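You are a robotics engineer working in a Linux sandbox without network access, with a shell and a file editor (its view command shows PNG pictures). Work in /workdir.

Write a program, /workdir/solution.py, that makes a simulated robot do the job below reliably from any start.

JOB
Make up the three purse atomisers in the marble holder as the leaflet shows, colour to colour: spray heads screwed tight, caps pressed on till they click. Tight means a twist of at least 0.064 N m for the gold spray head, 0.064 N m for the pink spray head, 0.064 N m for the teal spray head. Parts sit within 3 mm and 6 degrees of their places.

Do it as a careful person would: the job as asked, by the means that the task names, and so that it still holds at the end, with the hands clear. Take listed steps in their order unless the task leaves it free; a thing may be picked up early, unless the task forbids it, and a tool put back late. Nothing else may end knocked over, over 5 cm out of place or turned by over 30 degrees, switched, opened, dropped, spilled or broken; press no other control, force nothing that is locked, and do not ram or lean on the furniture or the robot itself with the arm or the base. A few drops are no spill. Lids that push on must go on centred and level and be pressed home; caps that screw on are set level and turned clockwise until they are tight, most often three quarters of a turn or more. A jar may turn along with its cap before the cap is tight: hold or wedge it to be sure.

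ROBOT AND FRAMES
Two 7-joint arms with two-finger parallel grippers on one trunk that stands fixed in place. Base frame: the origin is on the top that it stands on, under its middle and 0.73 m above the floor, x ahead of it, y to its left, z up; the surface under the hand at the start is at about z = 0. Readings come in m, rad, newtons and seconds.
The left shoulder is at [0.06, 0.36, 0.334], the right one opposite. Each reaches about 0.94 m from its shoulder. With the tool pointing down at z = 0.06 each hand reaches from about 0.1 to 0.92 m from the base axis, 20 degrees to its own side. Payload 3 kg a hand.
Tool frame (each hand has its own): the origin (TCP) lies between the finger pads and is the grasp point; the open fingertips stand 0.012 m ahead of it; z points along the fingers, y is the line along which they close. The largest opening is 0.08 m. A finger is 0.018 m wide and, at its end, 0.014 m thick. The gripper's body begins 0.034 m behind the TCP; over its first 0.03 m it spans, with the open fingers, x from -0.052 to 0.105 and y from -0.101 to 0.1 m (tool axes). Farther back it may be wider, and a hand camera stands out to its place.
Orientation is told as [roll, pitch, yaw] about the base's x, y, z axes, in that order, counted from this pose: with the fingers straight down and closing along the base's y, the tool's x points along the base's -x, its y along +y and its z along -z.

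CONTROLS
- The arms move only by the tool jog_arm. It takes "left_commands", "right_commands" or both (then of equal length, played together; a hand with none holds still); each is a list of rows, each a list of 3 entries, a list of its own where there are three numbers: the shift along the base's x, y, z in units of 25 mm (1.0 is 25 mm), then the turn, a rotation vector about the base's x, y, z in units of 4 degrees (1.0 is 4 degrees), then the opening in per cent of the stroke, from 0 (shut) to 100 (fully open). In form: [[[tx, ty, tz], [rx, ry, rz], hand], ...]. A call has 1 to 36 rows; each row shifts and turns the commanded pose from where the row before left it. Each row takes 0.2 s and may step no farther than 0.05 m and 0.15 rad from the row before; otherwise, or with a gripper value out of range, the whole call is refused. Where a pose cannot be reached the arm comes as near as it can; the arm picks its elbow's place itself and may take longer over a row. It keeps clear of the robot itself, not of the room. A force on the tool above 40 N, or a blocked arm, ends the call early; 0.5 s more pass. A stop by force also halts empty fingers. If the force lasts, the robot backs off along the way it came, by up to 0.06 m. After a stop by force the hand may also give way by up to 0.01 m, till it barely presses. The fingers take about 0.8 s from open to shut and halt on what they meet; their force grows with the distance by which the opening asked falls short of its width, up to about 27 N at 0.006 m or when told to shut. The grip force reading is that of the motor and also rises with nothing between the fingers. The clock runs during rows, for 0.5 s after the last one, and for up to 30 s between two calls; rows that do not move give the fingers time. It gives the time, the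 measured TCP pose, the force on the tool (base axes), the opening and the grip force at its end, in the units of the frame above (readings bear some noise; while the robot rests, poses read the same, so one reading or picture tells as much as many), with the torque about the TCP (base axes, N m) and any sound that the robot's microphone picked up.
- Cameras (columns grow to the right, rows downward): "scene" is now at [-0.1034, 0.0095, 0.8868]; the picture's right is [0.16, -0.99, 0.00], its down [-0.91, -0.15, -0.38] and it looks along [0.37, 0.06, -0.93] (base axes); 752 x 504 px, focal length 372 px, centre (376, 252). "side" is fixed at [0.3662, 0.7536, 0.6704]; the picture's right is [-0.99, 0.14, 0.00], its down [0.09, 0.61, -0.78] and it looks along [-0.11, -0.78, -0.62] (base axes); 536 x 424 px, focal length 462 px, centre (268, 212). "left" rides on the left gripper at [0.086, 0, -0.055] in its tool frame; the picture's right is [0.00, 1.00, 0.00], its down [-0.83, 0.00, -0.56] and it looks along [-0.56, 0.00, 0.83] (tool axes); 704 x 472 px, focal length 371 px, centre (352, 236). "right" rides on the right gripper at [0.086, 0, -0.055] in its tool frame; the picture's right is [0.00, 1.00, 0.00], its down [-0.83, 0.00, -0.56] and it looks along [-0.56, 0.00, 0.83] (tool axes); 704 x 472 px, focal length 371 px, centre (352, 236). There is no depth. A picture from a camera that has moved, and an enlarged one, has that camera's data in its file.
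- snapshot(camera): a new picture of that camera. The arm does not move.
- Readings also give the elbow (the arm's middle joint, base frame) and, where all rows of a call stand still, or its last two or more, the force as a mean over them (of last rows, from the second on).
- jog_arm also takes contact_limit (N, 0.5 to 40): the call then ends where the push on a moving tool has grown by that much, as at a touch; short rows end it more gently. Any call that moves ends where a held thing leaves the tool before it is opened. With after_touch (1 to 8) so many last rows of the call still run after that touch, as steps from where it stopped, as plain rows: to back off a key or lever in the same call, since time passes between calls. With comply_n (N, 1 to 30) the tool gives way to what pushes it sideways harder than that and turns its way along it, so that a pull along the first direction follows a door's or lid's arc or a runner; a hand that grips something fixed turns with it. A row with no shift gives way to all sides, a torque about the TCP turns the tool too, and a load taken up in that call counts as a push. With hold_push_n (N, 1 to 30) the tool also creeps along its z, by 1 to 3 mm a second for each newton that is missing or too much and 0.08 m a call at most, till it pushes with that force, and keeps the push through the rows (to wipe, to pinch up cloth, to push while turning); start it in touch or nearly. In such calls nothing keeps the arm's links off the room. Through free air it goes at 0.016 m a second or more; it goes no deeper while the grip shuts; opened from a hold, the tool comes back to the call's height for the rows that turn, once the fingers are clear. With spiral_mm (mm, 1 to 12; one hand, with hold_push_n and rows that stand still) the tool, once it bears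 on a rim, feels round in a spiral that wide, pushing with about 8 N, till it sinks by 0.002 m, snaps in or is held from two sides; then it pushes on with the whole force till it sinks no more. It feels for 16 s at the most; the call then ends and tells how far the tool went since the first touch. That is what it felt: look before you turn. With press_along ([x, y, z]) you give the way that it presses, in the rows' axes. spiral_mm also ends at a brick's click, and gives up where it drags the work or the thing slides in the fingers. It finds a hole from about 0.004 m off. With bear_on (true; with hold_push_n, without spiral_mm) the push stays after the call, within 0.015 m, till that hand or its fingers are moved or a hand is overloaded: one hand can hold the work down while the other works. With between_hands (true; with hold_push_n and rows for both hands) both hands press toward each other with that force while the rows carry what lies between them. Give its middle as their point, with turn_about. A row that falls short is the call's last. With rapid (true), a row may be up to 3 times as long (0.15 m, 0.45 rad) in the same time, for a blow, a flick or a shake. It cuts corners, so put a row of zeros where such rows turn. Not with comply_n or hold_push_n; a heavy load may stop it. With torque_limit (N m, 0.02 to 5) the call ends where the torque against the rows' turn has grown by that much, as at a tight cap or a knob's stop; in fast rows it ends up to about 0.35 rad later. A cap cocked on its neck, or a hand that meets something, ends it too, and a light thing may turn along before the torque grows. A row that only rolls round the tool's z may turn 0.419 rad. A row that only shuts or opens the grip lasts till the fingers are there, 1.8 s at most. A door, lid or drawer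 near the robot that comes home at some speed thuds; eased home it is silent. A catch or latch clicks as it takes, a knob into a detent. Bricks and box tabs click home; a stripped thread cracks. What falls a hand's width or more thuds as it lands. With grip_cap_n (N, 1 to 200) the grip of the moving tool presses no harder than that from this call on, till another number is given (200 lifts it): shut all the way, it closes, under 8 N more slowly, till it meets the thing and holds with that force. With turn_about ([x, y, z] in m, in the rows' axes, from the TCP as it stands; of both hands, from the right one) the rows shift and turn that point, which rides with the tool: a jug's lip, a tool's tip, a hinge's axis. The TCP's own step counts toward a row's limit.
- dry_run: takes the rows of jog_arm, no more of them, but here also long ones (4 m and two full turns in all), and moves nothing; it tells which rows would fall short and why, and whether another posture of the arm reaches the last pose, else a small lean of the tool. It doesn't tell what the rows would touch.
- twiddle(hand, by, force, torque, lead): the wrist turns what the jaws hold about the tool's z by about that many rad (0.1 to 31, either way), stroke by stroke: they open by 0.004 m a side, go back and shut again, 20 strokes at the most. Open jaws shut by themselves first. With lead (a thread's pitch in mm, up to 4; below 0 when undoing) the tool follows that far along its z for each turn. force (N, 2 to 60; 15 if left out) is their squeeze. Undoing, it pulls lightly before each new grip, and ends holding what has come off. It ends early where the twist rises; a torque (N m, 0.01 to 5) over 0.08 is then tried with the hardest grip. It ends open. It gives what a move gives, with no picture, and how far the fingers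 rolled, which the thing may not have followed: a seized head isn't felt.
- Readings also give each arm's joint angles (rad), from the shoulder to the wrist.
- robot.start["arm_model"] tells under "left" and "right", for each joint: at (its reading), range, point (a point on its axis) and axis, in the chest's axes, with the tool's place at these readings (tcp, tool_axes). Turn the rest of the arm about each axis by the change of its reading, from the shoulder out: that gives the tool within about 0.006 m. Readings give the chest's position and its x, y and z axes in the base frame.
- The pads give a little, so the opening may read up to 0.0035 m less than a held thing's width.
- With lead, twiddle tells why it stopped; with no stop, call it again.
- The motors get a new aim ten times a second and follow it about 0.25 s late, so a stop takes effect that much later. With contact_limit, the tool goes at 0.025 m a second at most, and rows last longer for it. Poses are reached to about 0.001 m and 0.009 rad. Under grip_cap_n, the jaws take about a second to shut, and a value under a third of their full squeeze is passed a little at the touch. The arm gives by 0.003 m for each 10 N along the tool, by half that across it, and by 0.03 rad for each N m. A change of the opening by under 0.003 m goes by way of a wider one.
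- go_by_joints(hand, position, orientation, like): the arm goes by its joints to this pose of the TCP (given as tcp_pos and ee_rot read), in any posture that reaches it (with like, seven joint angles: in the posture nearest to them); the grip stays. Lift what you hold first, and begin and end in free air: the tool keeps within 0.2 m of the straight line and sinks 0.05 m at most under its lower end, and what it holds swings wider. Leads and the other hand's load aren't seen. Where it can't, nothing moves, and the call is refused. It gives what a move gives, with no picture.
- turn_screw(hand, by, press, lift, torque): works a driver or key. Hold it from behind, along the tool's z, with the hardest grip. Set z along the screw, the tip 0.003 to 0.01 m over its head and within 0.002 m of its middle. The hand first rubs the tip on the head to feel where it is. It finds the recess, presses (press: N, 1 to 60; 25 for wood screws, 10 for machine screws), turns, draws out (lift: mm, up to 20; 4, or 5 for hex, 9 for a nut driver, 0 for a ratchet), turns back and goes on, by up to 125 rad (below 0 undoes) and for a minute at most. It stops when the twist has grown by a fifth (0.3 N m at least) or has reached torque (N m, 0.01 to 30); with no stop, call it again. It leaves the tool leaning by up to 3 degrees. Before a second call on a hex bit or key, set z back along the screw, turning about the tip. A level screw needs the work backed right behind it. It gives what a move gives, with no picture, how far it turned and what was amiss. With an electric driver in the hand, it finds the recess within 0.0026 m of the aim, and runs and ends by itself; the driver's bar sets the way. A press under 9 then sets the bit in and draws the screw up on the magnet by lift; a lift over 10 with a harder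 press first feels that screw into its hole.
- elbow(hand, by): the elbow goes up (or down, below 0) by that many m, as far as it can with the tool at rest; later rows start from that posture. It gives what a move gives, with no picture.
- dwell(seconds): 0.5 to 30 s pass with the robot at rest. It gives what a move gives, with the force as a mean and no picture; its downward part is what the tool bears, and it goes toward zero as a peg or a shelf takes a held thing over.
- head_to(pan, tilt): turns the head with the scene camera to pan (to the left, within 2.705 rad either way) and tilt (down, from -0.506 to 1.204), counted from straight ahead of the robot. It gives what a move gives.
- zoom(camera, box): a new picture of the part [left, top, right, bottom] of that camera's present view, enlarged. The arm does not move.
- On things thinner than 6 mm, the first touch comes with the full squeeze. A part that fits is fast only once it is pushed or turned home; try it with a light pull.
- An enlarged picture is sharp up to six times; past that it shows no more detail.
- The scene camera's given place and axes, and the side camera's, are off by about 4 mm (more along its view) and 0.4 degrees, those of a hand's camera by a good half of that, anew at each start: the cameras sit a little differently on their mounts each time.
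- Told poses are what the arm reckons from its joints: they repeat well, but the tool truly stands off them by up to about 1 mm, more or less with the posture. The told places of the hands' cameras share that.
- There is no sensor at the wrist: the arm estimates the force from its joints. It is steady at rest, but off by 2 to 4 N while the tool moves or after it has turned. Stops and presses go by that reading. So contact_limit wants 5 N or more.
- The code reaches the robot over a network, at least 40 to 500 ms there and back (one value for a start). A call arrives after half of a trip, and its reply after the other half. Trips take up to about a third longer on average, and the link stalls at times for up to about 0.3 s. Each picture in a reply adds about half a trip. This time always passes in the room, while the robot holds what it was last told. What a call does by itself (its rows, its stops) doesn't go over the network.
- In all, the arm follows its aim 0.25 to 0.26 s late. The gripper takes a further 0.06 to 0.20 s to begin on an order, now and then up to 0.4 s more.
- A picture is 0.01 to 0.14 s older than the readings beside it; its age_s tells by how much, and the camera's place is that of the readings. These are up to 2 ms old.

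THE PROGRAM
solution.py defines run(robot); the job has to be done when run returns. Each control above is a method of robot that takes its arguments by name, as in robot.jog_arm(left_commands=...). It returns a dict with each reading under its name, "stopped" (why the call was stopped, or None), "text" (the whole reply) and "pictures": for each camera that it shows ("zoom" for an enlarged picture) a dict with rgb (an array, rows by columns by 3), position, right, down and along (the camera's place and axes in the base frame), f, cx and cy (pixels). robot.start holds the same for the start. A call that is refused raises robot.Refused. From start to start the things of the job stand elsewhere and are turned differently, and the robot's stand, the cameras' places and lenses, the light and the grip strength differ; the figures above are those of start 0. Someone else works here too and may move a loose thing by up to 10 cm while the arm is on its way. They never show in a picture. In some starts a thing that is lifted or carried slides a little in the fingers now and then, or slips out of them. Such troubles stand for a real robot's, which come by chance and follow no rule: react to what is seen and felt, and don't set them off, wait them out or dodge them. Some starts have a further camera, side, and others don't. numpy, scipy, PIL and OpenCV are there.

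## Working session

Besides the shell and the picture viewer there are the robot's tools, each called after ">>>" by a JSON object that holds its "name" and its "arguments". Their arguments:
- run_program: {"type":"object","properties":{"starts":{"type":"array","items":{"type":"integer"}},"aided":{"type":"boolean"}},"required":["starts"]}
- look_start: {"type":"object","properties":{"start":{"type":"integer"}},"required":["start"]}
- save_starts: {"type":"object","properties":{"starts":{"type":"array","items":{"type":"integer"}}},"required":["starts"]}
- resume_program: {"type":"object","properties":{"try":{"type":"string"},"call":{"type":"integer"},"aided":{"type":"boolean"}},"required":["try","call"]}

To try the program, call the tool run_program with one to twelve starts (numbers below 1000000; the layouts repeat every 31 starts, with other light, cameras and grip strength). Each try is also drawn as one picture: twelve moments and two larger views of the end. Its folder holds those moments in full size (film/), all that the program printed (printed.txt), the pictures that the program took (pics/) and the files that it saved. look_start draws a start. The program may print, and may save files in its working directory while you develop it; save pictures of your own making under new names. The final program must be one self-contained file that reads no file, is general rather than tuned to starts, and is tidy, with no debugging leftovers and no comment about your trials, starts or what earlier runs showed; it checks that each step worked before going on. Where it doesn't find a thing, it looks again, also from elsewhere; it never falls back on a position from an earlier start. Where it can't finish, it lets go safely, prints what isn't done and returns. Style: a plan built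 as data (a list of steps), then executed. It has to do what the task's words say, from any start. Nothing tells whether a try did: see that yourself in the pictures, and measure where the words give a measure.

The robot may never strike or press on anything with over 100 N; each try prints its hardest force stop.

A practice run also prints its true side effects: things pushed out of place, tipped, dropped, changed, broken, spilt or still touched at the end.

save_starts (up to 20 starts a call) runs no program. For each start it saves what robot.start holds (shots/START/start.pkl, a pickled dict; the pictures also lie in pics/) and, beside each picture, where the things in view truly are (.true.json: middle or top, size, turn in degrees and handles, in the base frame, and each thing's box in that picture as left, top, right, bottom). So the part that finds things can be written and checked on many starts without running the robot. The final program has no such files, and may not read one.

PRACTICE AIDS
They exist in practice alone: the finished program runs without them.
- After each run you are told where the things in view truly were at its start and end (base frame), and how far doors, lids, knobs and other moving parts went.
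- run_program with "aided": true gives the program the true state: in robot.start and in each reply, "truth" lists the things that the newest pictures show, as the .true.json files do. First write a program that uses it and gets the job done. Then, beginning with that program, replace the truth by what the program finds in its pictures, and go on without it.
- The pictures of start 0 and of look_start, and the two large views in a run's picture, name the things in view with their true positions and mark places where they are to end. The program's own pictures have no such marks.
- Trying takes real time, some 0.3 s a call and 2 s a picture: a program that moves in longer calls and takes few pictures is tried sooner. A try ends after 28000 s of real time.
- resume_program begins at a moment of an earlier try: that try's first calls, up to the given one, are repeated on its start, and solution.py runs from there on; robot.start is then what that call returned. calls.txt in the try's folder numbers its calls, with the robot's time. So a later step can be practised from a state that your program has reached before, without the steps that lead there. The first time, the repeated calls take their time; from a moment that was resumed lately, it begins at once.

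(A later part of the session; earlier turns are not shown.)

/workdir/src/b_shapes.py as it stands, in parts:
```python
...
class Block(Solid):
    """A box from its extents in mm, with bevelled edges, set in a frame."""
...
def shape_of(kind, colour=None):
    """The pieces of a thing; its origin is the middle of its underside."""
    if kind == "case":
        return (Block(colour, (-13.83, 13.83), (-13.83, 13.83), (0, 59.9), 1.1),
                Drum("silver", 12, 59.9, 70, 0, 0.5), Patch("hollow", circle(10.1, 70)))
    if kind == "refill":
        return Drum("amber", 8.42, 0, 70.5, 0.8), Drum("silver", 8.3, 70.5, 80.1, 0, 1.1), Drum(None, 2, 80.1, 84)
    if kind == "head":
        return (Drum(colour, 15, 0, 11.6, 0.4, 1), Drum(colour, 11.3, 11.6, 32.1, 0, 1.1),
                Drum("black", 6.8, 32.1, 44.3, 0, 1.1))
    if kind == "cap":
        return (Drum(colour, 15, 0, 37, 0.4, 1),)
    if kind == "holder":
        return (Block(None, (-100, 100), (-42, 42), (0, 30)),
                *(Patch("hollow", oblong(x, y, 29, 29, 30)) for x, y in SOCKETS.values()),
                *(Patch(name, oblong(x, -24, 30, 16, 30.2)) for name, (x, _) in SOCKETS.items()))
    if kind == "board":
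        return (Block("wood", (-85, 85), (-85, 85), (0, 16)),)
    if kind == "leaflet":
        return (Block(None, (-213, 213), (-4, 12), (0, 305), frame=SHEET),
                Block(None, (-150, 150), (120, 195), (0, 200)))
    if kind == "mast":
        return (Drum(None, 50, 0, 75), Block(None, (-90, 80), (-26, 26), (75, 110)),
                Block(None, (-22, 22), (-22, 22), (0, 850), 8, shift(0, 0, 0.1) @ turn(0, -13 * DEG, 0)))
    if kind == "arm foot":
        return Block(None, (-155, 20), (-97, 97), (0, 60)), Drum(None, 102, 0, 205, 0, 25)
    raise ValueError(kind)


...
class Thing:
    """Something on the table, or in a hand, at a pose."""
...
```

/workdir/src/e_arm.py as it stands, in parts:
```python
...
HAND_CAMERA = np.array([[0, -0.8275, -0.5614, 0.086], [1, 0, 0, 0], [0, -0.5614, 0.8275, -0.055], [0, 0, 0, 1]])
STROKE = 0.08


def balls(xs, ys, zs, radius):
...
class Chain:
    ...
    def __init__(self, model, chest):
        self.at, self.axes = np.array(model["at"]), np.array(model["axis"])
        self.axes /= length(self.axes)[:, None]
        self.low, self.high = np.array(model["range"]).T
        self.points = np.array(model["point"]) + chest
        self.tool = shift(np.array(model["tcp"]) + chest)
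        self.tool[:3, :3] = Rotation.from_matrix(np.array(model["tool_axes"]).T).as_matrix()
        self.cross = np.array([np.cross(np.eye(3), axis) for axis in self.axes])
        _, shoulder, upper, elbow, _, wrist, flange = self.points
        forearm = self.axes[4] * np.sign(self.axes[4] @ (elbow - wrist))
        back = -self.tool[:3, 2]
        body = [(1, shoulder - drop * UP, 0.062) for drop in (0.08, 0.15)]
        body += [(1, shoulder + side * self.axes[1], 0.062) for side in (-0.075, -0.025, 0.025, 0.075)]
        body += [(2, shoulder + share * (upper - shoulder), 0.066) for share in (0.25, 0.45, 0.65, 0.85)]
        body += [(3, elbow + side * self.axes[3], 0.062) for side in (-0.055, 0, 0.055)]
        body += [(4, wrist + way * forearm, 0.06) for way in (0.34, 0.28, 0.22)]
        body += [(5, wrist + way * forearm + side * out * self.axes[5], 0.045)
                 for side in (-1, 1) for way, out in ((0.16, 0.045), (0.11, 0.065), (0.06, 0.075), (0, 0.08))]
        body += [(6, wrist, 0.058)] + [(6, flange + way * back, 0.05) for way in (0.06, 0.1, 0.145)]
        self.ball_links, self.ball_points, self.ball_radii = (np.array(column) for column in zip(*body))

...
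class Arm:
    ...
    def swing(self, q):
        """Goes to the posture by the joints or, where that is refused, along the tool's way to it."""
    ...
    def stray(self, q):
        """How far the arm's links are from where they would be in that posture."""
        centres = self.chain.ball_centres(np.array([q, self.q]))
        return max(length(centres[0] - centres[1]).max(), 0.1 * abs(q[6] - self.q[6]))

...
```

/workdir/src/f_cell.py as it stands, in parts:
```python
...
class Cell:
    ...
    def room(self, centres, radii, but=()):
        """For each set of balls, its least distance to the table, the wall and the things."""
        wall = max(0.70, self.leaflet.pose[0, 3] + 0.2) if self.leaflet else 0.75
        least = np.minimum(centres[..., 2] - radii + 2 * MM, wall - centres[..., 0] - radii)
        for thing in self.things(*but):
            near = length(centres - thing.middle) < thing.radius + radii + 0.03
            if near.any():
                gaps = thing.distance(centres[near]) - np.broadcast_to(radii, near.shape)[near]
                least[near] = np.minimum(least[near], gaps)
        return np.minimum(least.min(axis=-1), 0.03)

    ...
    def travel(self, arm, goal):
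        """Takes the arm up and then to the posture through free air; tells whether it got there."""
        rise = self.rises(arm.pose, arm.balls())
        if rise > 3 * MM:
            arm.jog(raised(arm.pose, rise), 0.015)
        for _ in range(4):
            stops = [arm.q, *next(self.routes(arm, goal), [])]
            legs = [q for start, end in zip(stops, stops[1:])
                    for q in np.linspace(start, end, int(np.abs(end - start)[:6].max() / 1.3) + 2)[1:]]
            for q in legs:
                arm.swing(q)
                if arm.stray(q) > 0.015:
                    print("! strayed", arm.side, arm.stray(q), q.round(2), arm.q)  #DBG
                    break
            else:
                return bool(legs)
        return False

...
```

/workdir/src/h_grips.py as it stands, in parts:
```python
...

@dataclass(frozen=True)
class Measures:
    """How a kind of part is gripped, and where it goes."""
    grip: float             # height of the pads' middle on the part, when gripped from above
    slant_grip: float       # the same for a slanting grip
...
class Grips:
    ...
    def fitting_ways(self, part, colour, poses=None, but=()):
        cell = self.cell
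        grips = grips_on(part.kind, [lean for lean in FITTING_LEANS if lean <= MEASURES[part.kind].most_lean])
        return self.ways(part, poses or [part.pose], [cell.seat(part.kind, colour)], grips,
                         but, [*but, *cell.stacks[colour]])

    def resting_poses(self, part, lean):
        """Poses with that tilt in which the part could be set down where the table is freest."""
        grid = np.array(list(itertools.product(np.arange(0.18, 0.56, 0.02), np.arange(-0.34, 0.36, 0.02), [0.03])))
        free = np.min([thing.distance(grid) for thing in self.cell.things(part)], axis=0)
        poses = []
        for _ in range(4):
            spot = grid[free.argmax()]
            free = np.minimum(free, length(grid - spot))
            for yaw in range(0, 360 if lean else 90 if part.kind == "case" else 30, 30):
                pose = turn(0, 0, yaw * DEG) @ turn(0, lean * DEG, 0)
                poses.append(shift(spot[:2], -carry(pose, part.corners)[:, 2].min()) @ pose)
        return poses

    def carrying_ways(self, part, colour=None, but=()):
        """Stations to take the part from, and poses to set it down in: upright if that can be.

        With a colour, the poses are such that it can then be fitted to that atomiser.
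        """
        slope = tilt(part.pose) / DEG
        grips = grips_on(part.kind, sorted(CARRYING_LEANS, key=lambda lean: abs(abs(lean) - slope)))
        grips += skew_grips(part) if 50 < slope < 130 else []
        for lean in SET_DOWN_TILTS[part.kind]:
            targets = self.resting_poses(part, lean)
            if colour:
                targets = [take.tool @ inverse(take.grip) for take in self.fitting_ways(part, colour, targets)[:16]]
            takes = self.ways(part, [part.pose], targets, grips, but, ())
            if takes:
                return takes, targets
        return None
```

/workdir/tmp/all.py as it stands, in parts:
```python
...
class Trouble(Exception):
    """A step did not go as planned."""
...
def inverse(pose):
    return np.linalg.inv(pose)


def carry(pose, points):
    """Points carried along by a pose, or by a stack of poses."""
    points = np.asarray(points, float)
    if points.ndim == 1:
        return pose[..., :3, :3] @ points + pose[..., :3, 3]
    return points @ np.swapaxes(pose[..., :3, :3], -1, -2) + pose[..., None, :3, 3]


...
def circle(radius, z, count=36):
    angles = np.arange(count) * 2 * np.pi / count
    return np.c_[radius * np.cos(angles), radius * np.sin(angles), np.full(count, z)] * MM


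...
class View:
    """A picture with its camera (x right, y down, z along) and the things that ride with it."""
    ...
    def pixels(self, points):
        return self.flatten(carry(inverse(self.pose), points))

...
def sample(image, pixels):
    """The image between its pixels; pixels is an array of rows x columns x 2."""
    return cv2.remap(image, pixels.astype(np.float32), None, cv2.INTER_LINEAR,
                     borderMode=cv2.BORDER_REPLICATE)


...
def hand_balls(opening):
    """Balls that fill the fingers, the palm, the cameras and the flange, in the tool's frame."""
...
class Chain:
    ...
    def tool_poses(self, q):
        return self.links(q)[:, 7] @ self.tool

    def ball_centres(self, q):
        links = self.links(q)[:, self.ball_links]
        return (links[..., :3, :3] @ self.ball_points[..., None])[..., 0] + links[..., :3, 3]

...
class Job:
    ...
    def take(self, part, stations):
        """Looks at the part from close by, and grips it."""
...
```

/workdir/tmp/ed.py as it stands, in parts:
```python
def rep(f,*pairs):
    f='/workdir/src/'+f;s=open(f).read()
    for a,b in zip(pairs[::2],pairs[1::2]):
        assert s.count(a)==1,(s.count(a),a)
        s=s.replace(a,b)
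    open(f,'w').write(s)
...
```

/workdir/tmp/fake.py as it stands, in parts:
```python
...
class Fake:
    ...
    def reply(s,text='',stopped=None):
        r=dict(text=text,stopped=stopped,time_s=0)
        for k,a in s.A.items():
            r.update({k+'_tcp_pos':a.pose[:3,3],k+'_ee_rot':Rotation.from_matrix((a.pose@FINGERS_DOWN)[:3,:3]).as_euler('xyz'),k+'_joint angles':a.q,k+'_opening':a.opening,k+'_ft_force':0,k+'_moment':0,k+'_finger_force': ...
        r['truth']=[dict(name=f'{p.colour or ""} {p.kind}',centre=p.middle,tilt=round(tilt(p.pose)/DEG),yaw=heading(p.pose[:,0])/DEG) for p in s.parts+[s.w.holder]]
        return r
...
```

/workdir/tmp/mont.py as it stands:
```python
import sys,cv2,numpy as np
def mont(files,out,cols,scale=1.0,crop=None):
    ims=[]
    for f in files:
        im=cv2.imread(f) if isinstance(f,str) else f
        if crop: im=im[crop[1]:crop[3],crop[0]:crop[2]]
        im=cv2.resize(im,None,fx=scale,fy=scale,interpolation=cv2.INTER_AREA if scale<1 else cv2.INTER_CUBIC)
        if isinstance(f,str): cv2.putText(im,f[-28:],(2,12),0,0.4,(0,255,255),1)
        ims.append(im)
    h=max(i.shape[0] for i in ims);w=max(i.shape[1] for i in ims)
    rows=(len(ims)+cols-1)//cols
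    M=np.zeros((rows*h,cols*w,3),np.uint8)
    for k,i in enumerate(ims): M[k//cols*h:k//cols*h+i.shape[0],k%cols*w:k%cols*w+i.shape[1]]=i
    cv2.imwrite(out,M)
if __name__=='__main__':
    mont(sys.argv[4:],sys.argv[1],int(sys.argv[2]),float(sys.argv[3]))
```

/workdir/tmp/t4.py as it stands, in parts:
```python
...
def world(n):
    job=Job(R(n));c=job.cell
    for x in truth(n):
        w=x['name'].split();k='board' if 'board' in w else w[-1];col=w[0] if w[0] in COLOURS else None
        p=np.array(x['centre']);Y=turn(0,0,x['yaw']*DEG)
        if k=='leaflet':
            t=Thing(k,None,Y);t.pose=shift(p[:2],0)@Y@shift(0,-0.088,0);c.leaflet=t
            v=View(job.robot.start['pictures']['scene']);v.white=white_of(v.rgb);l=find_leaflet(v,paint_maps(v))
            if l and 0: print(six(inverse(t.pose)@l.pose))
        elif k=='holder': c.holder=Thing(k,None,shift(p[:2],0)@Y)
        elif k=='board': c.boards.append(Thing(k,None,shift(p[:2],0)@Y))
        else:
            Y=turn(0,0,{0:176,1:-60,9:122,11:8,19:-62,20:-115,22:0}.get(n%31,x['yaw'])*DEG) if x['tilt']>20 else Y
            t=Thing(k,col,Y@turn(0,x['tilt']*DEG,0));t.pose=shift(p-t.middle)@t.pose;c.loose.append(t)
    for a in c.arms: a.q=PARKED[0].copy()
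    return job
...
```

```bash
cd /workdir && for s in 0 1; do grep -n -E -B2 'strayed \w+ 0\.([1-9]|0[4-9])' runs/014_start$s/log.txt | cut -c1-300 | head -9; done; grep -n -E 'strayed \w+ 0\.([1-9]|0[4-9])' runs/014_start{2,9,20,22}/log.txt | cut -c1-200; ls runs/014_start1/film
```

```text
339-== fit the refill of the teal atomiser 285
340-    #286 t397.6 go_by_joints r {} p[ 576.2 -230.2  373.3] F[4.7, 6.5, -0.7] M[-0.45, 0.34, -0.01] o39.4 g0.0 ['stops so far: 1, the hardest at 54 N', 'stopped (right hand): the force on the tool passed its limit at 54 N (the readings are from after the stop); the commanded pose is now the measur
341:! strayed right 0.08052517723206298 [ 0.46  0.06 -0.05  1.92 -0.07  1.25 -0.89] [ 0.43 -0.02 -0.15  1.97 -0.11  1.28 -0.75]
342-    #287 t398.5 go_by_joints r {} p[ 576.4 -228.1  372.5] F[0.8, 3.8, -2.0] M[-0.23, 0.06, 0.04] o39.4 g0.0 ['stops so far: 2, the hardest at 54 N', 'stopped (right hand): the force on the tool passed its limit at 40 N (the readings are from after the stop); the commanded pose is now the measure
343:! strayed right 0.6498258991292908 [ 0.83  0.77  0.54  1.65  0.21  0.85 -1.78] [ 0.43 -0.02 -0.14  1.98 -0.1   1.27 -0.76]
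344-    #288 t399.5 go_by_joints r {} p[ 577.3 -214.7  368.8] F[0.8, 3.5, 0.7] M[-0.25, 0.02, 0.08] o39.4 g0.1 ['stops so far: 3, the hardest at 54 N', 'stopped (right hand): the force on the tool passed its limit at 40 N (the readings are from after the stop); the commanded pose is now the measured
345:! strayed right 0.6388786512254955 [ 0.83  0.77  0.54  1.65  0.21  0.85 -1.78] [ 0.44 -0.02 -0.13  1.98 -0.09  1.24 -0.78]
346-    #289 t400.4 go_by_joints r {} p[ 577.5 -213.9  369. ] F[0.4, 2.6, -0.2] M[-0.15, -0.08, 0.03] o39.4 g0.1 ['stops so far: 4, the hardest at 54 N', 'stopped (right hand): the force on the tool passed its limit at 40 N (the readings are from after the stop); the commanded pose is now the measur
347:! strayed right 0.6395115794278361 [ 0.83  0.77  0.54  1.65  0.21  0.85 -1.78] [ 0.44 -0.02 -0.13  1.98 -0.09  1.25 -0.79]
339-== fit the head of the teal atomiser 283
340-    #287 t507.0 go_by_joints l {} p[578.8 261.2 430.8] F[0.3, -0.7, 2.5] M[0.31, -0.02, 0.03] o79.9 g0.1 ['stops so far: 1, the hardest at 65 N', 'stopped (left hand): the force on the tool passed its limit at 65 N (the readings are from after the stop); the commanded pose is now the measured on
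341:! strayed left 0.052484630624001556 [ 0.78 -0.09 -0.41  1.98 -0.28  1.2  -0.92] [ 0.72 -0.17 -0.43  2.01 -0.31  1.24 -0.82]
342-    #288 t508.0 go_by_joints l {} p[579.9 250.6 426.8] F[1.3, -2.1, 3.3] M[0.47, 0.05, 0.03] o79.9 g0.0 ['stops so far: 2, the hardest at 65 N', 'stopped (left hand): the force on the tool passed its limit at 60 N (the readings are from after the stop); the commanded pose is now the measured one
343:! strayed left 0.5433145365755572 [ 1.    0.58  0.05  1.75 -0.04  0.82 -1.81] [ 0.73 -0.16 -0.42  2.02 -0.3   1.21 -0.84]
344-    #289 t509.0 go_by_joints l {} p[579.9 242.5 424.8] F[1.5, -1.3, 3.1] M[0.22, 0.02, -0.03] o79.9 g0.0 ['stops so far: 3, the hardest at 65 N', 'stopped (left hand): the force on the tool passed its limit at 40 N (the readings are from after the stop); the commanded pose is now the measured on
345:! strayed left 0.5364032613698017 [ 1.    0.58  0.05  1.75 -0.04  0.82 -1.81] [ 0.73 -0.16 -0.41  2.02 -0.3   1.2  -0.85]
346-    #290 t509.9 go_by_joints l {} p[580.4 235.5 422.1] F[1.4, -1.3, 2.9] M[0.18, 0.0, 0.03] o79.9 g0.0 ['stops so far: 4, the hardest at 65 N', 'stopped (left hand): the force on the tool passed its limit at 40 N (the readings are from after the stop); the commanded pose is now the measured one'
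347:! strayed left 0.529942147300747 [ 1.    0.58  0.05  1.75 -0.04  0.82 -1.81] [ 0.74 -0.15 -0.41  2.03 -0.29  1.19 -0.87]
runs/014_start22/log.txt:30:! strayed left 0.042721919799356224 [-1.35 -0.07  1.57  2.54  2.17 -0.28 -0.09] [-1.59  0.08  1.86  2.62  1.83 -0.39  0.24]
runs/014_start22/log.txt:32:! strayed left 0.13517400772382362 [-0.74 -0.26  0.6   2.46  0.74  0.55  0.12] [-2.45  0.33  2.31  2.5  -0.01  0.42  0.65]
00_0s.png
01_27s.png
02_63s.png
03_97s.png
04_122s.png
05_159s.png
06_230s.png
07_285s.png
08_354s.png
09_459s.png
10_620s.png
11_760s.png
```

```bash
cd /workdir/tmp && cat > t13.py <<'EOF'
from t4 import *
for n in (0,1):
    job=world(n);c=job.cell
    for l in open(f'/workdir/runs/014_start{n}/log.txt'):
        m=re.match(r'! strayed (\w+) (\S+) \[(.*)\] \[(.*)\]',l)
        if m and float(m[2])>.04:
            a=c.arms[m[1]=='right'];q=np.array(m[4].split(),float);T=a.chain.tool_poses(q[None])[0];h=hand_balls(.04)
            P=carry(T,h[:,:3]);k=(P[:,0]+h[:,3]).argmax();B=a.chain.ball_centres(q[None])[0];j=(B[:,0]+a.chain.ball_radii).argmax()
            print(n,'hand',(P[k]+(h[k,3],0,0)).round(3),h[k]*1000,'arm',(B[j]+(a.chain.ball_radii[j],0,0)).round(3))
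    print(c.leaflet.pose[:3,3])
print([(n,round(world(n).cell.leaflet.pose[0,3],2),round(max(world(n).robot.start[s+'_tcp_pos'][0] for s in('left','right')),2)) for n in range(31)].__repr__().replace('np.float64',''))
EOF
python3 t13.py; cd ..; python3 tmp/mont.py /tmp/m.png 3 0.8 start0/pics/000_side.png runs/014_start1/film/05_159s.png shots/1/pics/000_scene.png
```

```text
0 hand [ 0.679 -0.241  0.507] [   0.  -55. -135.   46.] arm [ 0.641 -0.201  0.616]
0 hand [ 0.677 -0.235  0.503] [   0.  -55. -135.   46.] arm [ 0.639 -0.196  0.612]
0 hand [ 0.678 -0.234  0.456] [  0. -74. -85.  31.] arm [ 0.635 -0.186  0.614]
0 hand [ 0.677 -0.234  0.455] [  0. -74. -85.  31.] arm [ 0.635 -0.186  0.614]
0 hand [ 0.679 -0.233  0.45 ] [  0. -74. -85.  31.] arm [ 0.637 -0.185  0.609]
0 hand [ 0.678 -0.22   0.499] [   0.  -55. -135.   46.] arm [ 0.638 -0.185  0.608]
0 hand [0.676 0.291 0.502] [  0.  74. -85.  31.] arm [0.622 0.246 0.563]
[0.468 0.027 0.   ]
1 hand [0.671 0.276 0.488] [-11.  93. -42.   8.] arm [0.609 0.232 0.587]
1 hand [0.673 0.258 0.482] [-11.  93. -42.   8.] arm [0.608 0.219 0.581]
1 hand [0.673 0.25  0.484] [-11.  93. -42.   8.] arm [0.607 0.213 0.582]
1 hand [0.672 0.239 0.473] [-11.  93. -42.   8.] arm [0.607 0.206 0.573]
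1 hand [0.675 0.236 0.481] [-11.  93. -42.   8.] arm [0.608 0.206 0.579]
1 hand [0.675 0.22  0.477] [-11.  93. -42.   8.] arm [0.606 0.194 0.576]
1 hand [0.676 0.217 0.478] [-11.  93. -42.   8.] arm [0.607 0.193 0.577]
1 hand [0.676 0.192 0.471] [-11.  93. -42.   8.] arm [0.605 0.174 0.569]
[0.464 0.103 0.   ]
[(0, (0.47), 0.59), (1, (0.46), 0.48), (2, (0.52), 0.6), (3, (0.46), 0.56), (4, (0.51), 0.6), (5, (0.51), 0.59), (6, (0.52), 0.57), (7, (0.44), 0.56), (8, (0.51), 0.67), (9, (0.47), 0.62), (10, (0.52), 0.61), (11, (0.51), 0.59), (12, (0.52), 0.56), (13, (0.51), 0.61), (14, (0.51), 0.55), (15, (0.51), 0.59), (16, (0.52), 0.63), (17, (0.54), 0.51), (18, (0.53), 0.57), (19, (0.47), 0.49), (20, (0.52), 0.61), (21, (0.52), 0.53), (22, (0.42), 0.47), (23, (0.51), 0.58), (24, (0.52), 0.56), (25, (0.51), 0.54), (26, (0.47), 0.63), (27, (0.51), 0.65), (28, (0.46), 0.58), (29, (0.53), 0.59), (30, (0.42), 0.51)]
```

View /tmp/m.png

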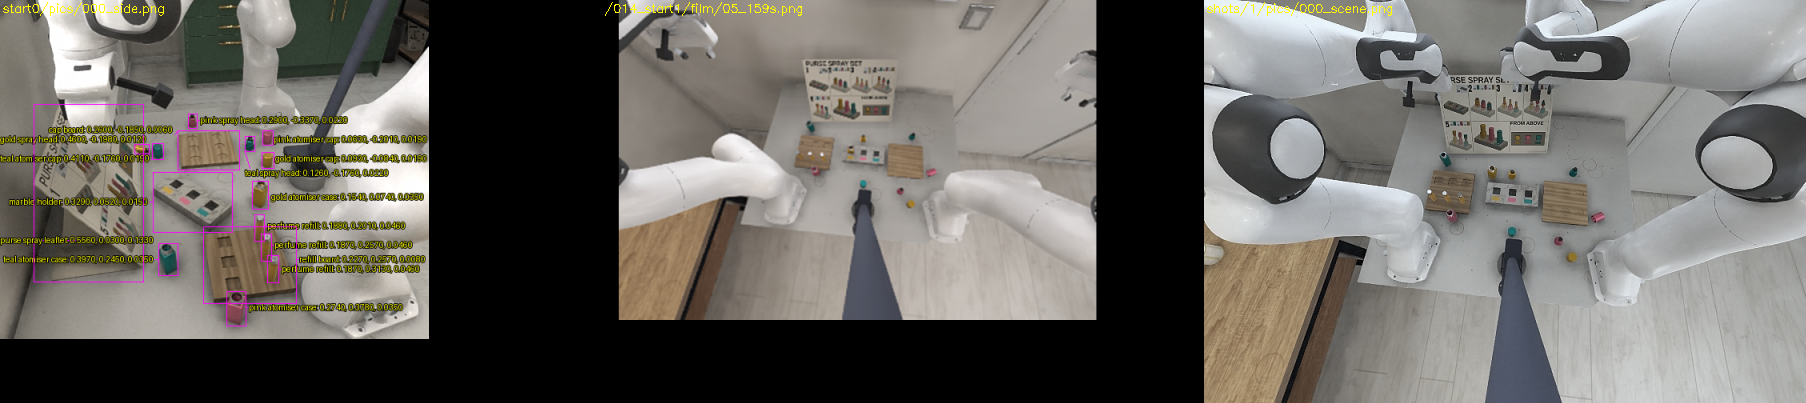

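```bash
cd /workdir/tmp && cat > t13.py <<'EOF'
from t4 import *
ims=[];S=270
for n in range(31):
    job=world(n);v=View(job.robot.start['pictures']['scene'])
    Y,X=np.meshgrid(np.arange(.7,-.7,-1/S),np.arange(.9,.42,-1/S))
    im=np.clip(sample(v.rgb,v.pixels(np.dstack([X,Y,0*X]).reshape(-1,3)).reshape(*X.shape,2))[...,::-1]*1.2,0,255).astype(np.uint8).copy()
    for x in(.6,.7,.8): im[int((.9-x)*S),::6]=(0,0,255)
    for p in carry(job.cell.leaflet.pose,[[-.21,0,0],[.21,0,0],[-.21,.19,0],[.21,.19,0]]): cv2.circle(im,(int((.7-p[1])*S),int((.9-p[0])*S)),2,(255,0,0),-1)
    cv2.putText(im,str(n),(2,12),0,.45,(0,255,255));ims.append(im)
ims.append(0*im);cv2.imwrite('/tmp/m.png',np.vstack([np.hstack(ims[k:k+4]) for k in range(0,32,4)]))
EOF
python3 t13.py
```

```text
(no output)
```

View /tmp/m.png

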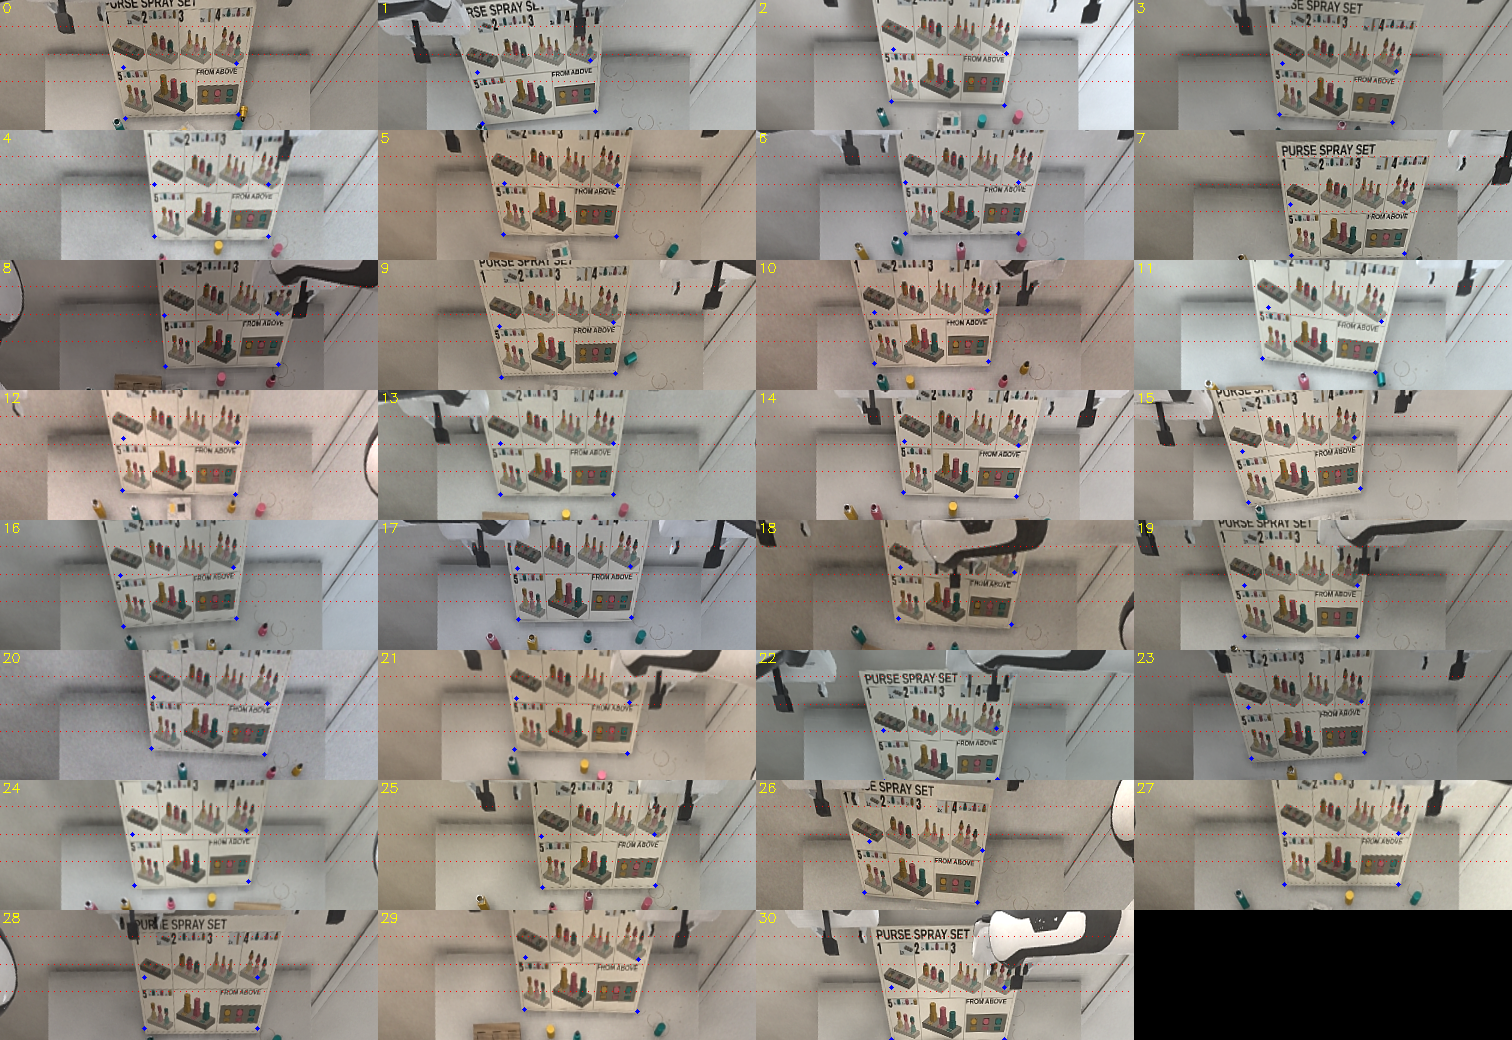

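```bash
cd /workdir/tmp && pkill -f t12.py; python3 - <<'EOF'
from ed import *
rep('f_cell.py','wall = max(0.70, self.leaflet.pose[0, 3] + 0.2) if self.leaflet else 0.75','wall = max(NEAREST_WALL, self.leaflet.pose[0, 3] + 0.18 if self.leaflet else 0)',
'\n\n@dataclass\nclass Station','NEAREST_WALL = 0.655\n\n\n@dataclass\nclass Station',
'''                arm.swing(q)
                if arm.stray(q) > 0.015:
''','''                before = arm.q
                if "force" in (arm.swing(q)["stopped"] or ""):
                    self.fixtures.append(Thing("obstacle", None, arm.pose))
                    arm.swing(before)
                    raise Trouble(f"the {arm.side} arm met something on its way")
                if arm.stray(q) > 0.05:
''')
rep('b_shapes.py','''    raise ValueError(kind)
''','''    return (Block(None, (-30, 30), (-80, 80), (-100, -30)),)      # an obstacle, where a hand was stopped
''')
rep('e_arm.py','''        self.low, self.high = np.array(model["range"]).T
''','''        self.low, self.high = np.clip(np.array(model["range"]).T, -UNTWISTED, UNTWISTED)
''','STROKE = 0.08\n','STROKE = 0.08\nUNTWISTED = np.array([9, 9, 2.2, 9, 2.2, 9, 9])     # the joints are not used beyond this\n')
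rep('h_grips.py','np.arange(0.18, 0.56, 0.02)','np.arange(0.18, 0.5, 0.02)',
'''            if colour:
                targets = [take.tool @ inverse(take.grip) for take in self.fitting_ways(part, colour, targets)[:16]]
''','''            handy = self.fitting_ways(part, colour, targets)[:16] if colour else []
            targets = [take.tool @ inverse(take.grip) for take in handy] or targets
''','With a colour, the poses are such that it can then be fitted to that atomiser.','With a colour, poses are preferred from which it can be fitted to that atomiser.')
EOF
grep -h -o "stopped (right hand): the force[^]]*" ../runs/014_start0/log.txt | head -1 | cut -c1-600; grep -n "stopped" x1.py x2.py x3.py | head -3; grep -h -i -o "'stopped': [^,]*," ../runs/*/printed.txt | sort | uniq -c | head -5
cd ..; for s in 0 1 2 9 20 22; do grep -h "cap way" runs/014_start$s/log.txt | awk '{printf "%s/%.2f ",$4,$5}' | tr ' ' '\n' | sort -u | awk -F/ '{if($2>0.15||$1<0.6)printf "%s ",$0}'; echo; done; grep -A32 -m1 "moving gold head" runs/014_start0/log.txt | grep -v -e 'true tilt 0' -e 'cap way' | cut -c1-200
```

```text
stopped (right hand): the force on the tool passed its limit at 54 N (the readings are from after the stop); the commanded pose is now the measured one'
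      1 'stopped': None,

-0.44/0.90 0.44/0.84 0.44/0.85 0.44/0.86 

-0.46/0.07 -0.46/0.09 -0.47/0.08 -0.47/0.09 0.46/0.09 0.46/0.10 0.71/0.58 0.71/0.59 


! moving gold head 101 to 101 lean 90
    #312 t446.5 go_by_joints r {} p[426.2 -52.2 147.5] F[-3.5, -0.1, -0.6] M[-0.17, -0.41, 0.13] o27.4 g0.1 ['stops so far: 6, the hardest at 54 N']
    #313 t449.8 go_by_joints r {} p[ 455.2 -198.8  128.8] F[1.7, 6.8, 1.9] M[-0.85, -0.08, 0.05] o27.4 g0.1 ['stops so far: 6, the hardest at 54 N']
take right [  -3.     -0.     26.5  -127.28    0.    127.28] 0.89
   gold head at [ 460.  -198.7   12.9] tilt 101.0 | err [-0.  -0.7  0.9] true tilt 100 yaw 84.0
    #316 t451.5 jog_arm r {} p[ 455.2 -198.9  124.2] F[1.5, 7.0, 2.8] M[-0.84, -0.08, 0.1] o32.3 g0.1 ['stops so far: 6, the hardest at 54 N']
    #317 t452.9 jog_arm r {} p[ 455.5 -197.9  123.5] F[1.8, 6.1, 1.6] M[-0.63, -0.08, 0.07] o32.3 g0.0 ['stops so far: 6, the hardest at 54 N']
    #318 t454.3 jog_arm r {} p[ 455.1 -198.1  123.8] F[1.6, 6.0, 2.4] M[-0.61, -0.04, 0.01] o32.3 g0.1 ['stops so far: 6, the hardest at 54 N']
    #319 t459.4 jog_arm r {'contact_limit': 8} p[ 455.1 -198.6   16.7] F[0.0, 1.3, 3.4] M[-0.14, 0.03, -0.06] o32.2 g0.1 ['stops so far: 6, the hardest at 54 N']
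    #320 t460.8 jog_arm r {'grip_cap_n': 200} p[ 454.9 -198.5   16. ] F[0.9, 1.4, 1.8] M[-0.21, 0.08, -0.07] o21.8 g26.7 ['stops so far: 6, the hardest at 54 N']
    #321 t464.1 jog_arm r {} p[ 454.9 -198.4  136.5] F[-0.5, 0.5, 0.4] M[-0.14, -0.14, -0.06] o21.8 g27.2 ['stops so far: 6, the hardest at 54 N']
    #322 t468.4 go_by_joints r {} p[ 559.9 -366.7  136. ] F[-3.6, -4.5, -5.4] M[0.31, -0.28, -0.22] o21.8 g27.3 ['stops so far: 6, the hardest at 54 N']
    #324 t473.5 jog_arm r {'contact_limit': 8} p[ 560.2 -366.9   35.2] F[2.1, 1.1, 3.5] M[-0.2, 0.16, 0.05] o21.8 g26.7 ['stops so far: 6, the hardest at 54 N']
    #325 t477.7 jog_arm r {'contact_limit': 6} p[ 560.2 -366.9   16.2] F[-1.1, -0.3, 1.0] M[0.03, -0.19, 0.09] o21.8 g27.1 ['stops so far: 6, the hardest at 54 N', "stopped in row 18 (right hand): the
    #326 t478.9 jog_arm r {} p[ 560.2 -366.9   16.1] F[-1.2, -0.1, 0.8] M[0.01, -0.2, 0.08] o32.8 g0.1 ['stops so far: 6, the hardest at 54 N']
    #327 t481.2 jog_arm r {} p[ 560.4 -366.9  128.4] F[-1.0, -3.1, -1.3] M[0.39, -0.04, 0.01] o32.8 g0.1 ['stops so far: 6, the hardest at 54 N']
    #328 t484.6 go_by_joints r {} p[ 348.1 -614.3  407.1] F[1.2, 5.6, 0.7] M[-0.26, 0.11, 0.0] o32.8 g0.1 ['stops so far: 6, the hardest at 54 N']
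  0.92 gold head at [ 559.6 -362.    12.8] tilt 101.0 | err [-0.4 -1.  -0.2] true tilt 101 yaw 177.0
    #335 t492.7 go_by_joints r {} p[ 559.8 -369.   131. ] F[2.0, 6.3, 4.1] M[-0.14, 0.06, -0.02] o32.8 g0.0 ['stops so far: 6, the hardest at 54 N']
take right [ -7.1   -0.    27.59  -0.   -47.     0.  ] 0.51
   gold head at [ 559.7 -361.7   12.8] tilt 101.0 | err [-0.3 -0.7 -0.2] true tilt 101 yaw 177.0
    #338 t494.4 jog_arm r {} p[ 559.7 -367.8  126.3] F[2.7, 6.7, 4.4] M[-0.06, 0.1, 0.1] o39.8 g0.0 ['stops so far: 6, the hardest at 54 N']
    #339 t495.8 jog_arm r {} p[ 559.9 -369.2  126.4] F[3.7, 6.0, 3.5] M[0.04, 0.15, 0.24] o39.8 g0.0 ['stops so far: 6, the hardest at 54 N']
    #340 t497.2 jog_arm r {} p[ 559.8 -368.1  125.8] F[3.0, 5.9, 3.8] M[-0.06, 0.12, 0.19] o39.8 g0.1 ['stops so far: 6, the hardest at 54 N']
```

```bash
cd /workdir && sed -i 's/if "force" in (arm.swing(q)\["stopped"\] or ""):/if re.search("passed its limit|blocked", arm.swing(q)["text"]):/' src/f_cell.py; F='s/\[.stops so far[^N]*N.,? ?//; s/M\[[^]]*\]//; s/the force on the tool changed by as much/chg/'; grep -B14 -A14 "! pressing" runs/014_start1/log.txt | sed -E "$F" | cut -c1-210; echo; grep -B17 -A12 "! stuck" runs/014_start9/log.txt | sed -E "$F"| cut -c1-150; grep -h '^take' runs/014*/log.txt | awk '{print $NF}' | sort -n | head -12 | tr '\n' ' '; python3 tmp/mont.py /tmp/m.png 3 0.7 runs/014_start0/v337*take.jpg runs/014_start0/v277*jpg $(ls runs/014_start0/v3[45]*align.jpg | tail -1)
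```

```text
change 11.8 miss [ 0.23 -0.24  0.54 -0.35  0.26  0.02]
held 0.84 0 0 [ 0.01 -0.08  0.01  0.04 -0.05  0.01]
base [np.float64(0.5959659214532732)]
   teal cap at [271.9 -40.7 134.4] tilt 0.5 | err [-3.1 -2.7 -2.6] true tilt 4 yaw -29.0
   teal head at [271.9 -41.   90. ] tilt 0.0 | err [-1.1  0.   0. ] true tilt 0 yaw 97.0
    #388 t739.2 jog_arm r {} p[275.5 -37.1 143. ] F[0.8, 0.2, 0.5]  o28.9 g24.9 ]
change 0.59 miss [-0.07 -0.04  0.54  0.25 -0.19 -0.02]
    #389 t743.2 jog_arm r {'contact_limit': 15} p[276.2 -35.9 110.8] F[0.9, 0.7, -0.5]  o28.9 g24.7 "stopped in row 17 (right hand): chg as was asked; the commanded pose now lies on the row's line, as far along
short 4.3
    #390 t744.3 jog_arm r {} p[275.2 -36.7 111. ] F[0.2, 0.1, -0.5]  o40.0 g0.0 ]
    #391 t745.7 jog_arm r {} p[275.7 -36.7 151.4] F[-0.4, -0.6, -1.8]  o40.0 g0.0 ]
seat [np.float64(0.6171974914073134)] [-0.15  0.4   2.26 -0.18 -0.06  0.29]
   teal cap at [272.7 -40.3 100.8] tilt 0.2 | err [0.7 0.7 0.8] true tilt 0 yaw -24.0
== press the teal cap till it clicks 392
! pressing
    #393 t747.8 go_by_joints r {} p[272.  -40.5 149.1] F[-0.8, 1.0, -1.0]  o40.0 g0.1 ]
onto [np.float64(0.5623003029731182)] [ 0.85 -0.12  0.14  2.78  0.04  0.48 -2.98]
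   teal cap at [270.4 -42.1  98.6] tilt 0.0 | err [-1.6 -1.1 -1.4] true tilt 0 yaw -24.0
    #396 t749.4 jog_arm r {} p[270.4 -42.3 148.8] F[-0.5, 0.6, -0.2]  o0.0 g19.6 ]
    #397 t750.8 jog_arm r {'contact_limit': 8} p[270.6 -42.1 137.2] F[-0.9, -0.7, -0.4]  o0.0 g19.3 ]
    #398 t753.7 jog_arm r {'contact_limit': 22} p[271.1 -41.3 130.9] F[0.7, 0.9, 3.4]  o0.0 g19.5 ['heard: snap', 'stops so far: 8, the hardest at 65 N', "stopped in row 12 (right hand): chg as was asked; the c
    #399 t755.0 jog_arm r {} p[270.2 -42.1 170.1] F[1.0, 0.7, -0.7]  o0.0 g19.5 ]
seat [np.float64(0.5178007608403794)] [ 1.12 -1.07  0.69 -0.17 -0.08  0.29]
   teal cap at [271.3 -41.6  99.2] tilt 0.2 | err [-0.7 -0.6 -0.8] true tilt 0 yaw -24.0
== clear the hands 400
    #401 t760.0 go_by_joints r {} p[ 348.  -614.5  406.9] F[3.3, 5.2, -0.6]  o0.0 g19.6 ]
real 1142 cpu 82

take left [   0.37    0.37   29.45  -11.77   -4.88 -134.58] 0.98
   gold head at [ 304.4 -413.5   22.3] tilt 0.0 | err [-0.6  0.5  0.3] true tilt 0 yaw -59.0
    #287 t396.2 jog_arm l {'contact_limit': 8} p[ 304.7 -413.3   28.9] F[-0.4, -1.1, 1.3]  o31.8 g0.0 
    #288 t397.6 jog_arm l {'grip_cap_n': 200} p[ 304.8 -413.3   28.9] F[-0.2, -1.2, 1.6]  o21.9 g24.4 
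    #293 t406.3 jog_arm l {'contact_limit': 8} p[376.7  49.8 142.9] F[-0.9, 1.8, 0.0]  o21.9 g25.3 
held 0.89 0 0 [ 0.16  0.21  0.01  0.04 -0.12 -0.02]
base [np.float64(0.727855071140454)]
   gold head at [376.4  49.8 136.3] tilt 0.3 | err [-0.6  0.8  0.3] true tilt 0 yaw -49.0
   gold case at [375.4  48.5  43. ] tilt 0.0 | err [-0.6 -0.5 -0. ] true tilt 0 dyaw 0.8
change 14.3 miss [ 0.72  0.34 -0.12 -0.07  0.27 -0.01]
held 0.94 0 0 [ 0.16  0.11  0.01  0.06 -0.12 -0.02]
base [np.float64(0.7381867467036696)]
   gold head at [376.2  49.1 122.1] tilt 0.4 | err [0.2 0.1 0.1] true tilt 0 yaw -49.0
   gold case at [375.3  48.6  43. ] tilt 0.0 | err [-0.7 -0.4 -0. ] true tilt 0 dyaw 0.9
change 1.14 miss [-0.17  0.19 -0.58  0.07 -0.35 -0.28]
    #300 t415.4 jog_arm l {'contact_limit': 7} p[375.7  48.2 106.8] F[0.0, -0.7, 0.5]  o21.9 g25.0 ["stopped in row 11 (left hand): chg as was asked; 
short 6.5
! stuck head gold 6.5
held 0.91 0 0 [-0.02  0.01 -0.01  0.03 -0.02  0.01]
base [np.float64(0.7310589316747891)]
   gold head at [375.1  48.3 122.8] tilt 0.3 | err [0.1 0.3 0.8] true tilt 1 yaw -48.0
   gold case at [375.4  48.5  43. ] tilt 0.0 | err [-0.6 -0.5  0. ] true tilt 0 dyaw 0.9
change 0.79 miss [-0.26 -0.43  0.29  0.01  0.15 -0.34]
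    #306 t425.0 jog_arm l {'contact_limit': 7} p[375.7  48.1 100.3] F[-1.3, 0.2, 0.6]  o21.9 g24.8 ["stopped in row 13 (left hand): chg as was asked; 
short 0.8
seat [np.float64(0.7437470345988036)] [ 0.69 -0.54  0.64  0.11  0.2  -0.51]
   gold head at [375.3  48.5  93.8] tilt 0.2 | err [0.3 0.5 0.8] true tilt 0 yaw -48.0
== screw the gold head tight 309
onto [np.float64(0.7421044104244334)] [ 0.59  0.03  0.18  2.59 -0.02  0.52 -1.63]
   gold head at [375.2  47.9  93.7] tilt 0.0 | err [ 0.2 -0.1  0.7] true tilt 0 yaw -48.0
0.51 0.58 0.69 0.7 0.7 0.72 0.73 0.75 0.75 0.75 0.76 0.77 
```

View /tmp/m.png

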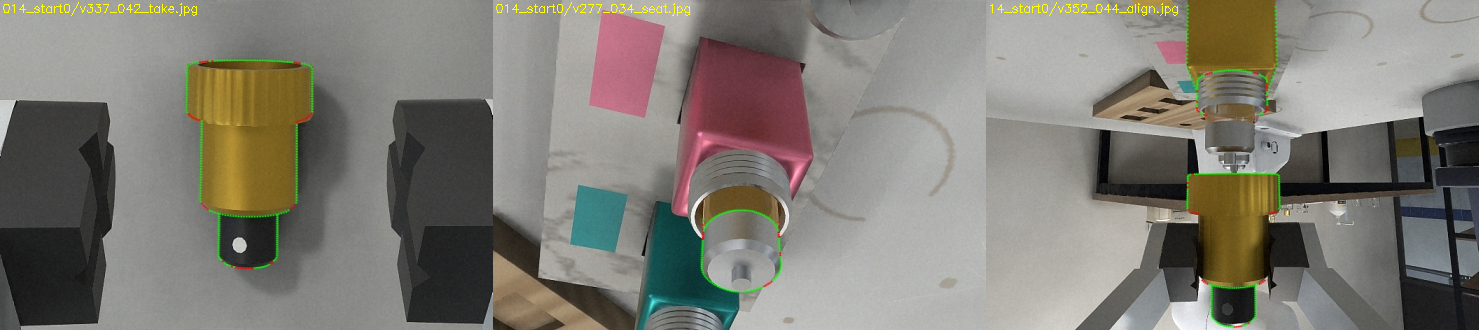

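```bash
cd /workdir && F='s/\[.stops so far[^N]*N.,? ?//; s/M\[[^]]*\]//; s/the force on the tool changed by as much/chg/'; grep -B34 "! pressing" runs/014_start1/log.txt | head -20 | grep -v go_by | sed -E "$F" | cut -c1-140;  python3 tmp/mont.py /tmp/m.png 3 0.7 $(ls runs/014_start1/v*take.jpg | tail -1) $(ls runs/014_start1/v*align.jpg | tail -2)
```

```text
  0.84 pink case at [151.3 235.7  35. ] tilt 0.0 | err [-1.7 -0.3 -0. ] true tilt 0 dyaw 1.7
  0.84 teal cap at [118.2   8.8  18.5] tilt 0.0 | err [-0.8 -1.2 -0.5] true tilt 0 yaw -28.0
  0.51 None refill at [217.8 321.8  46. ] tilt 0.0 | err [-2.2  0.8 -0. ] true tilt 0 yaw -90.0
== fit the cap of the teal atomiser 372
take right [   0.73    0.73   24.82  -23.51   -9.74 -133.31] 0.95
   teal cap at [117.9   9.5  18.5] tilt 0.0 | err [-1.1 -0.5 -0.5] true tilt 0 yaw -28.0
    #376 t720.4 jog_arm r {} p[119.5  10.3 145.9] F[-0.1, 0.3, -0.8]  o40.0 g0.0 ]
    #377 t721.8 jog_arm r {} p[118.3  10.5 144.7] F[0.5, 0.0, -1.1]  o40.0 g0.0 ]
    #378 t723.1 jog_arm r {} p[118.3  10.6 145.2] F[0.4, -0.3, -0.7]  o40.0 g0.1 ]
    #379 t728.9 jog_arm r {'contact_limit': 8} p[118.6   9.9  25. ] F[0.5, 0.5, 1.1]  o40.0 g0.1 ]
    #380 t730.1 jog_arm r {'grip_cap_n': 200} p[118.6   9.9  25. ] F[0.6, 0.6, 0.9]  o28.9 g25.0 ]
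    #381 t733.1 jog_arm r {} p[118.9  10.3 166.7] F[0.5, 0.6, -0.3]  o28.9 g25.0 ]
    #384 t735.8 jog_arm r {'contact_limit': 8} p[273.2 -40.3 155.5] F[0.3, -0.2, 0.4]  o28.9 g25.1 ]
held 0.77 0 0 [-1.5  -2.06 -2.49  3.11 -3.31 -0.06]
base [np.float64(0.7250229043731538)]
   teal cap at [269.9 -43.8 146.5] tilt 4.4 | err [-3.1 -2.8 -2.5] true tilt 0 yaw -29.0
   teal head at [272.  -40.7  90.1] tilt 0.0 | err [-1.   0.3  0.1] true tilt 0 yaw 97.0
    #386 t737.6 jog_arm r {} p[275.6 -36.6 143. ] F[0.5, -0.3, 1.7]  o28.9 g24.9 ]
```

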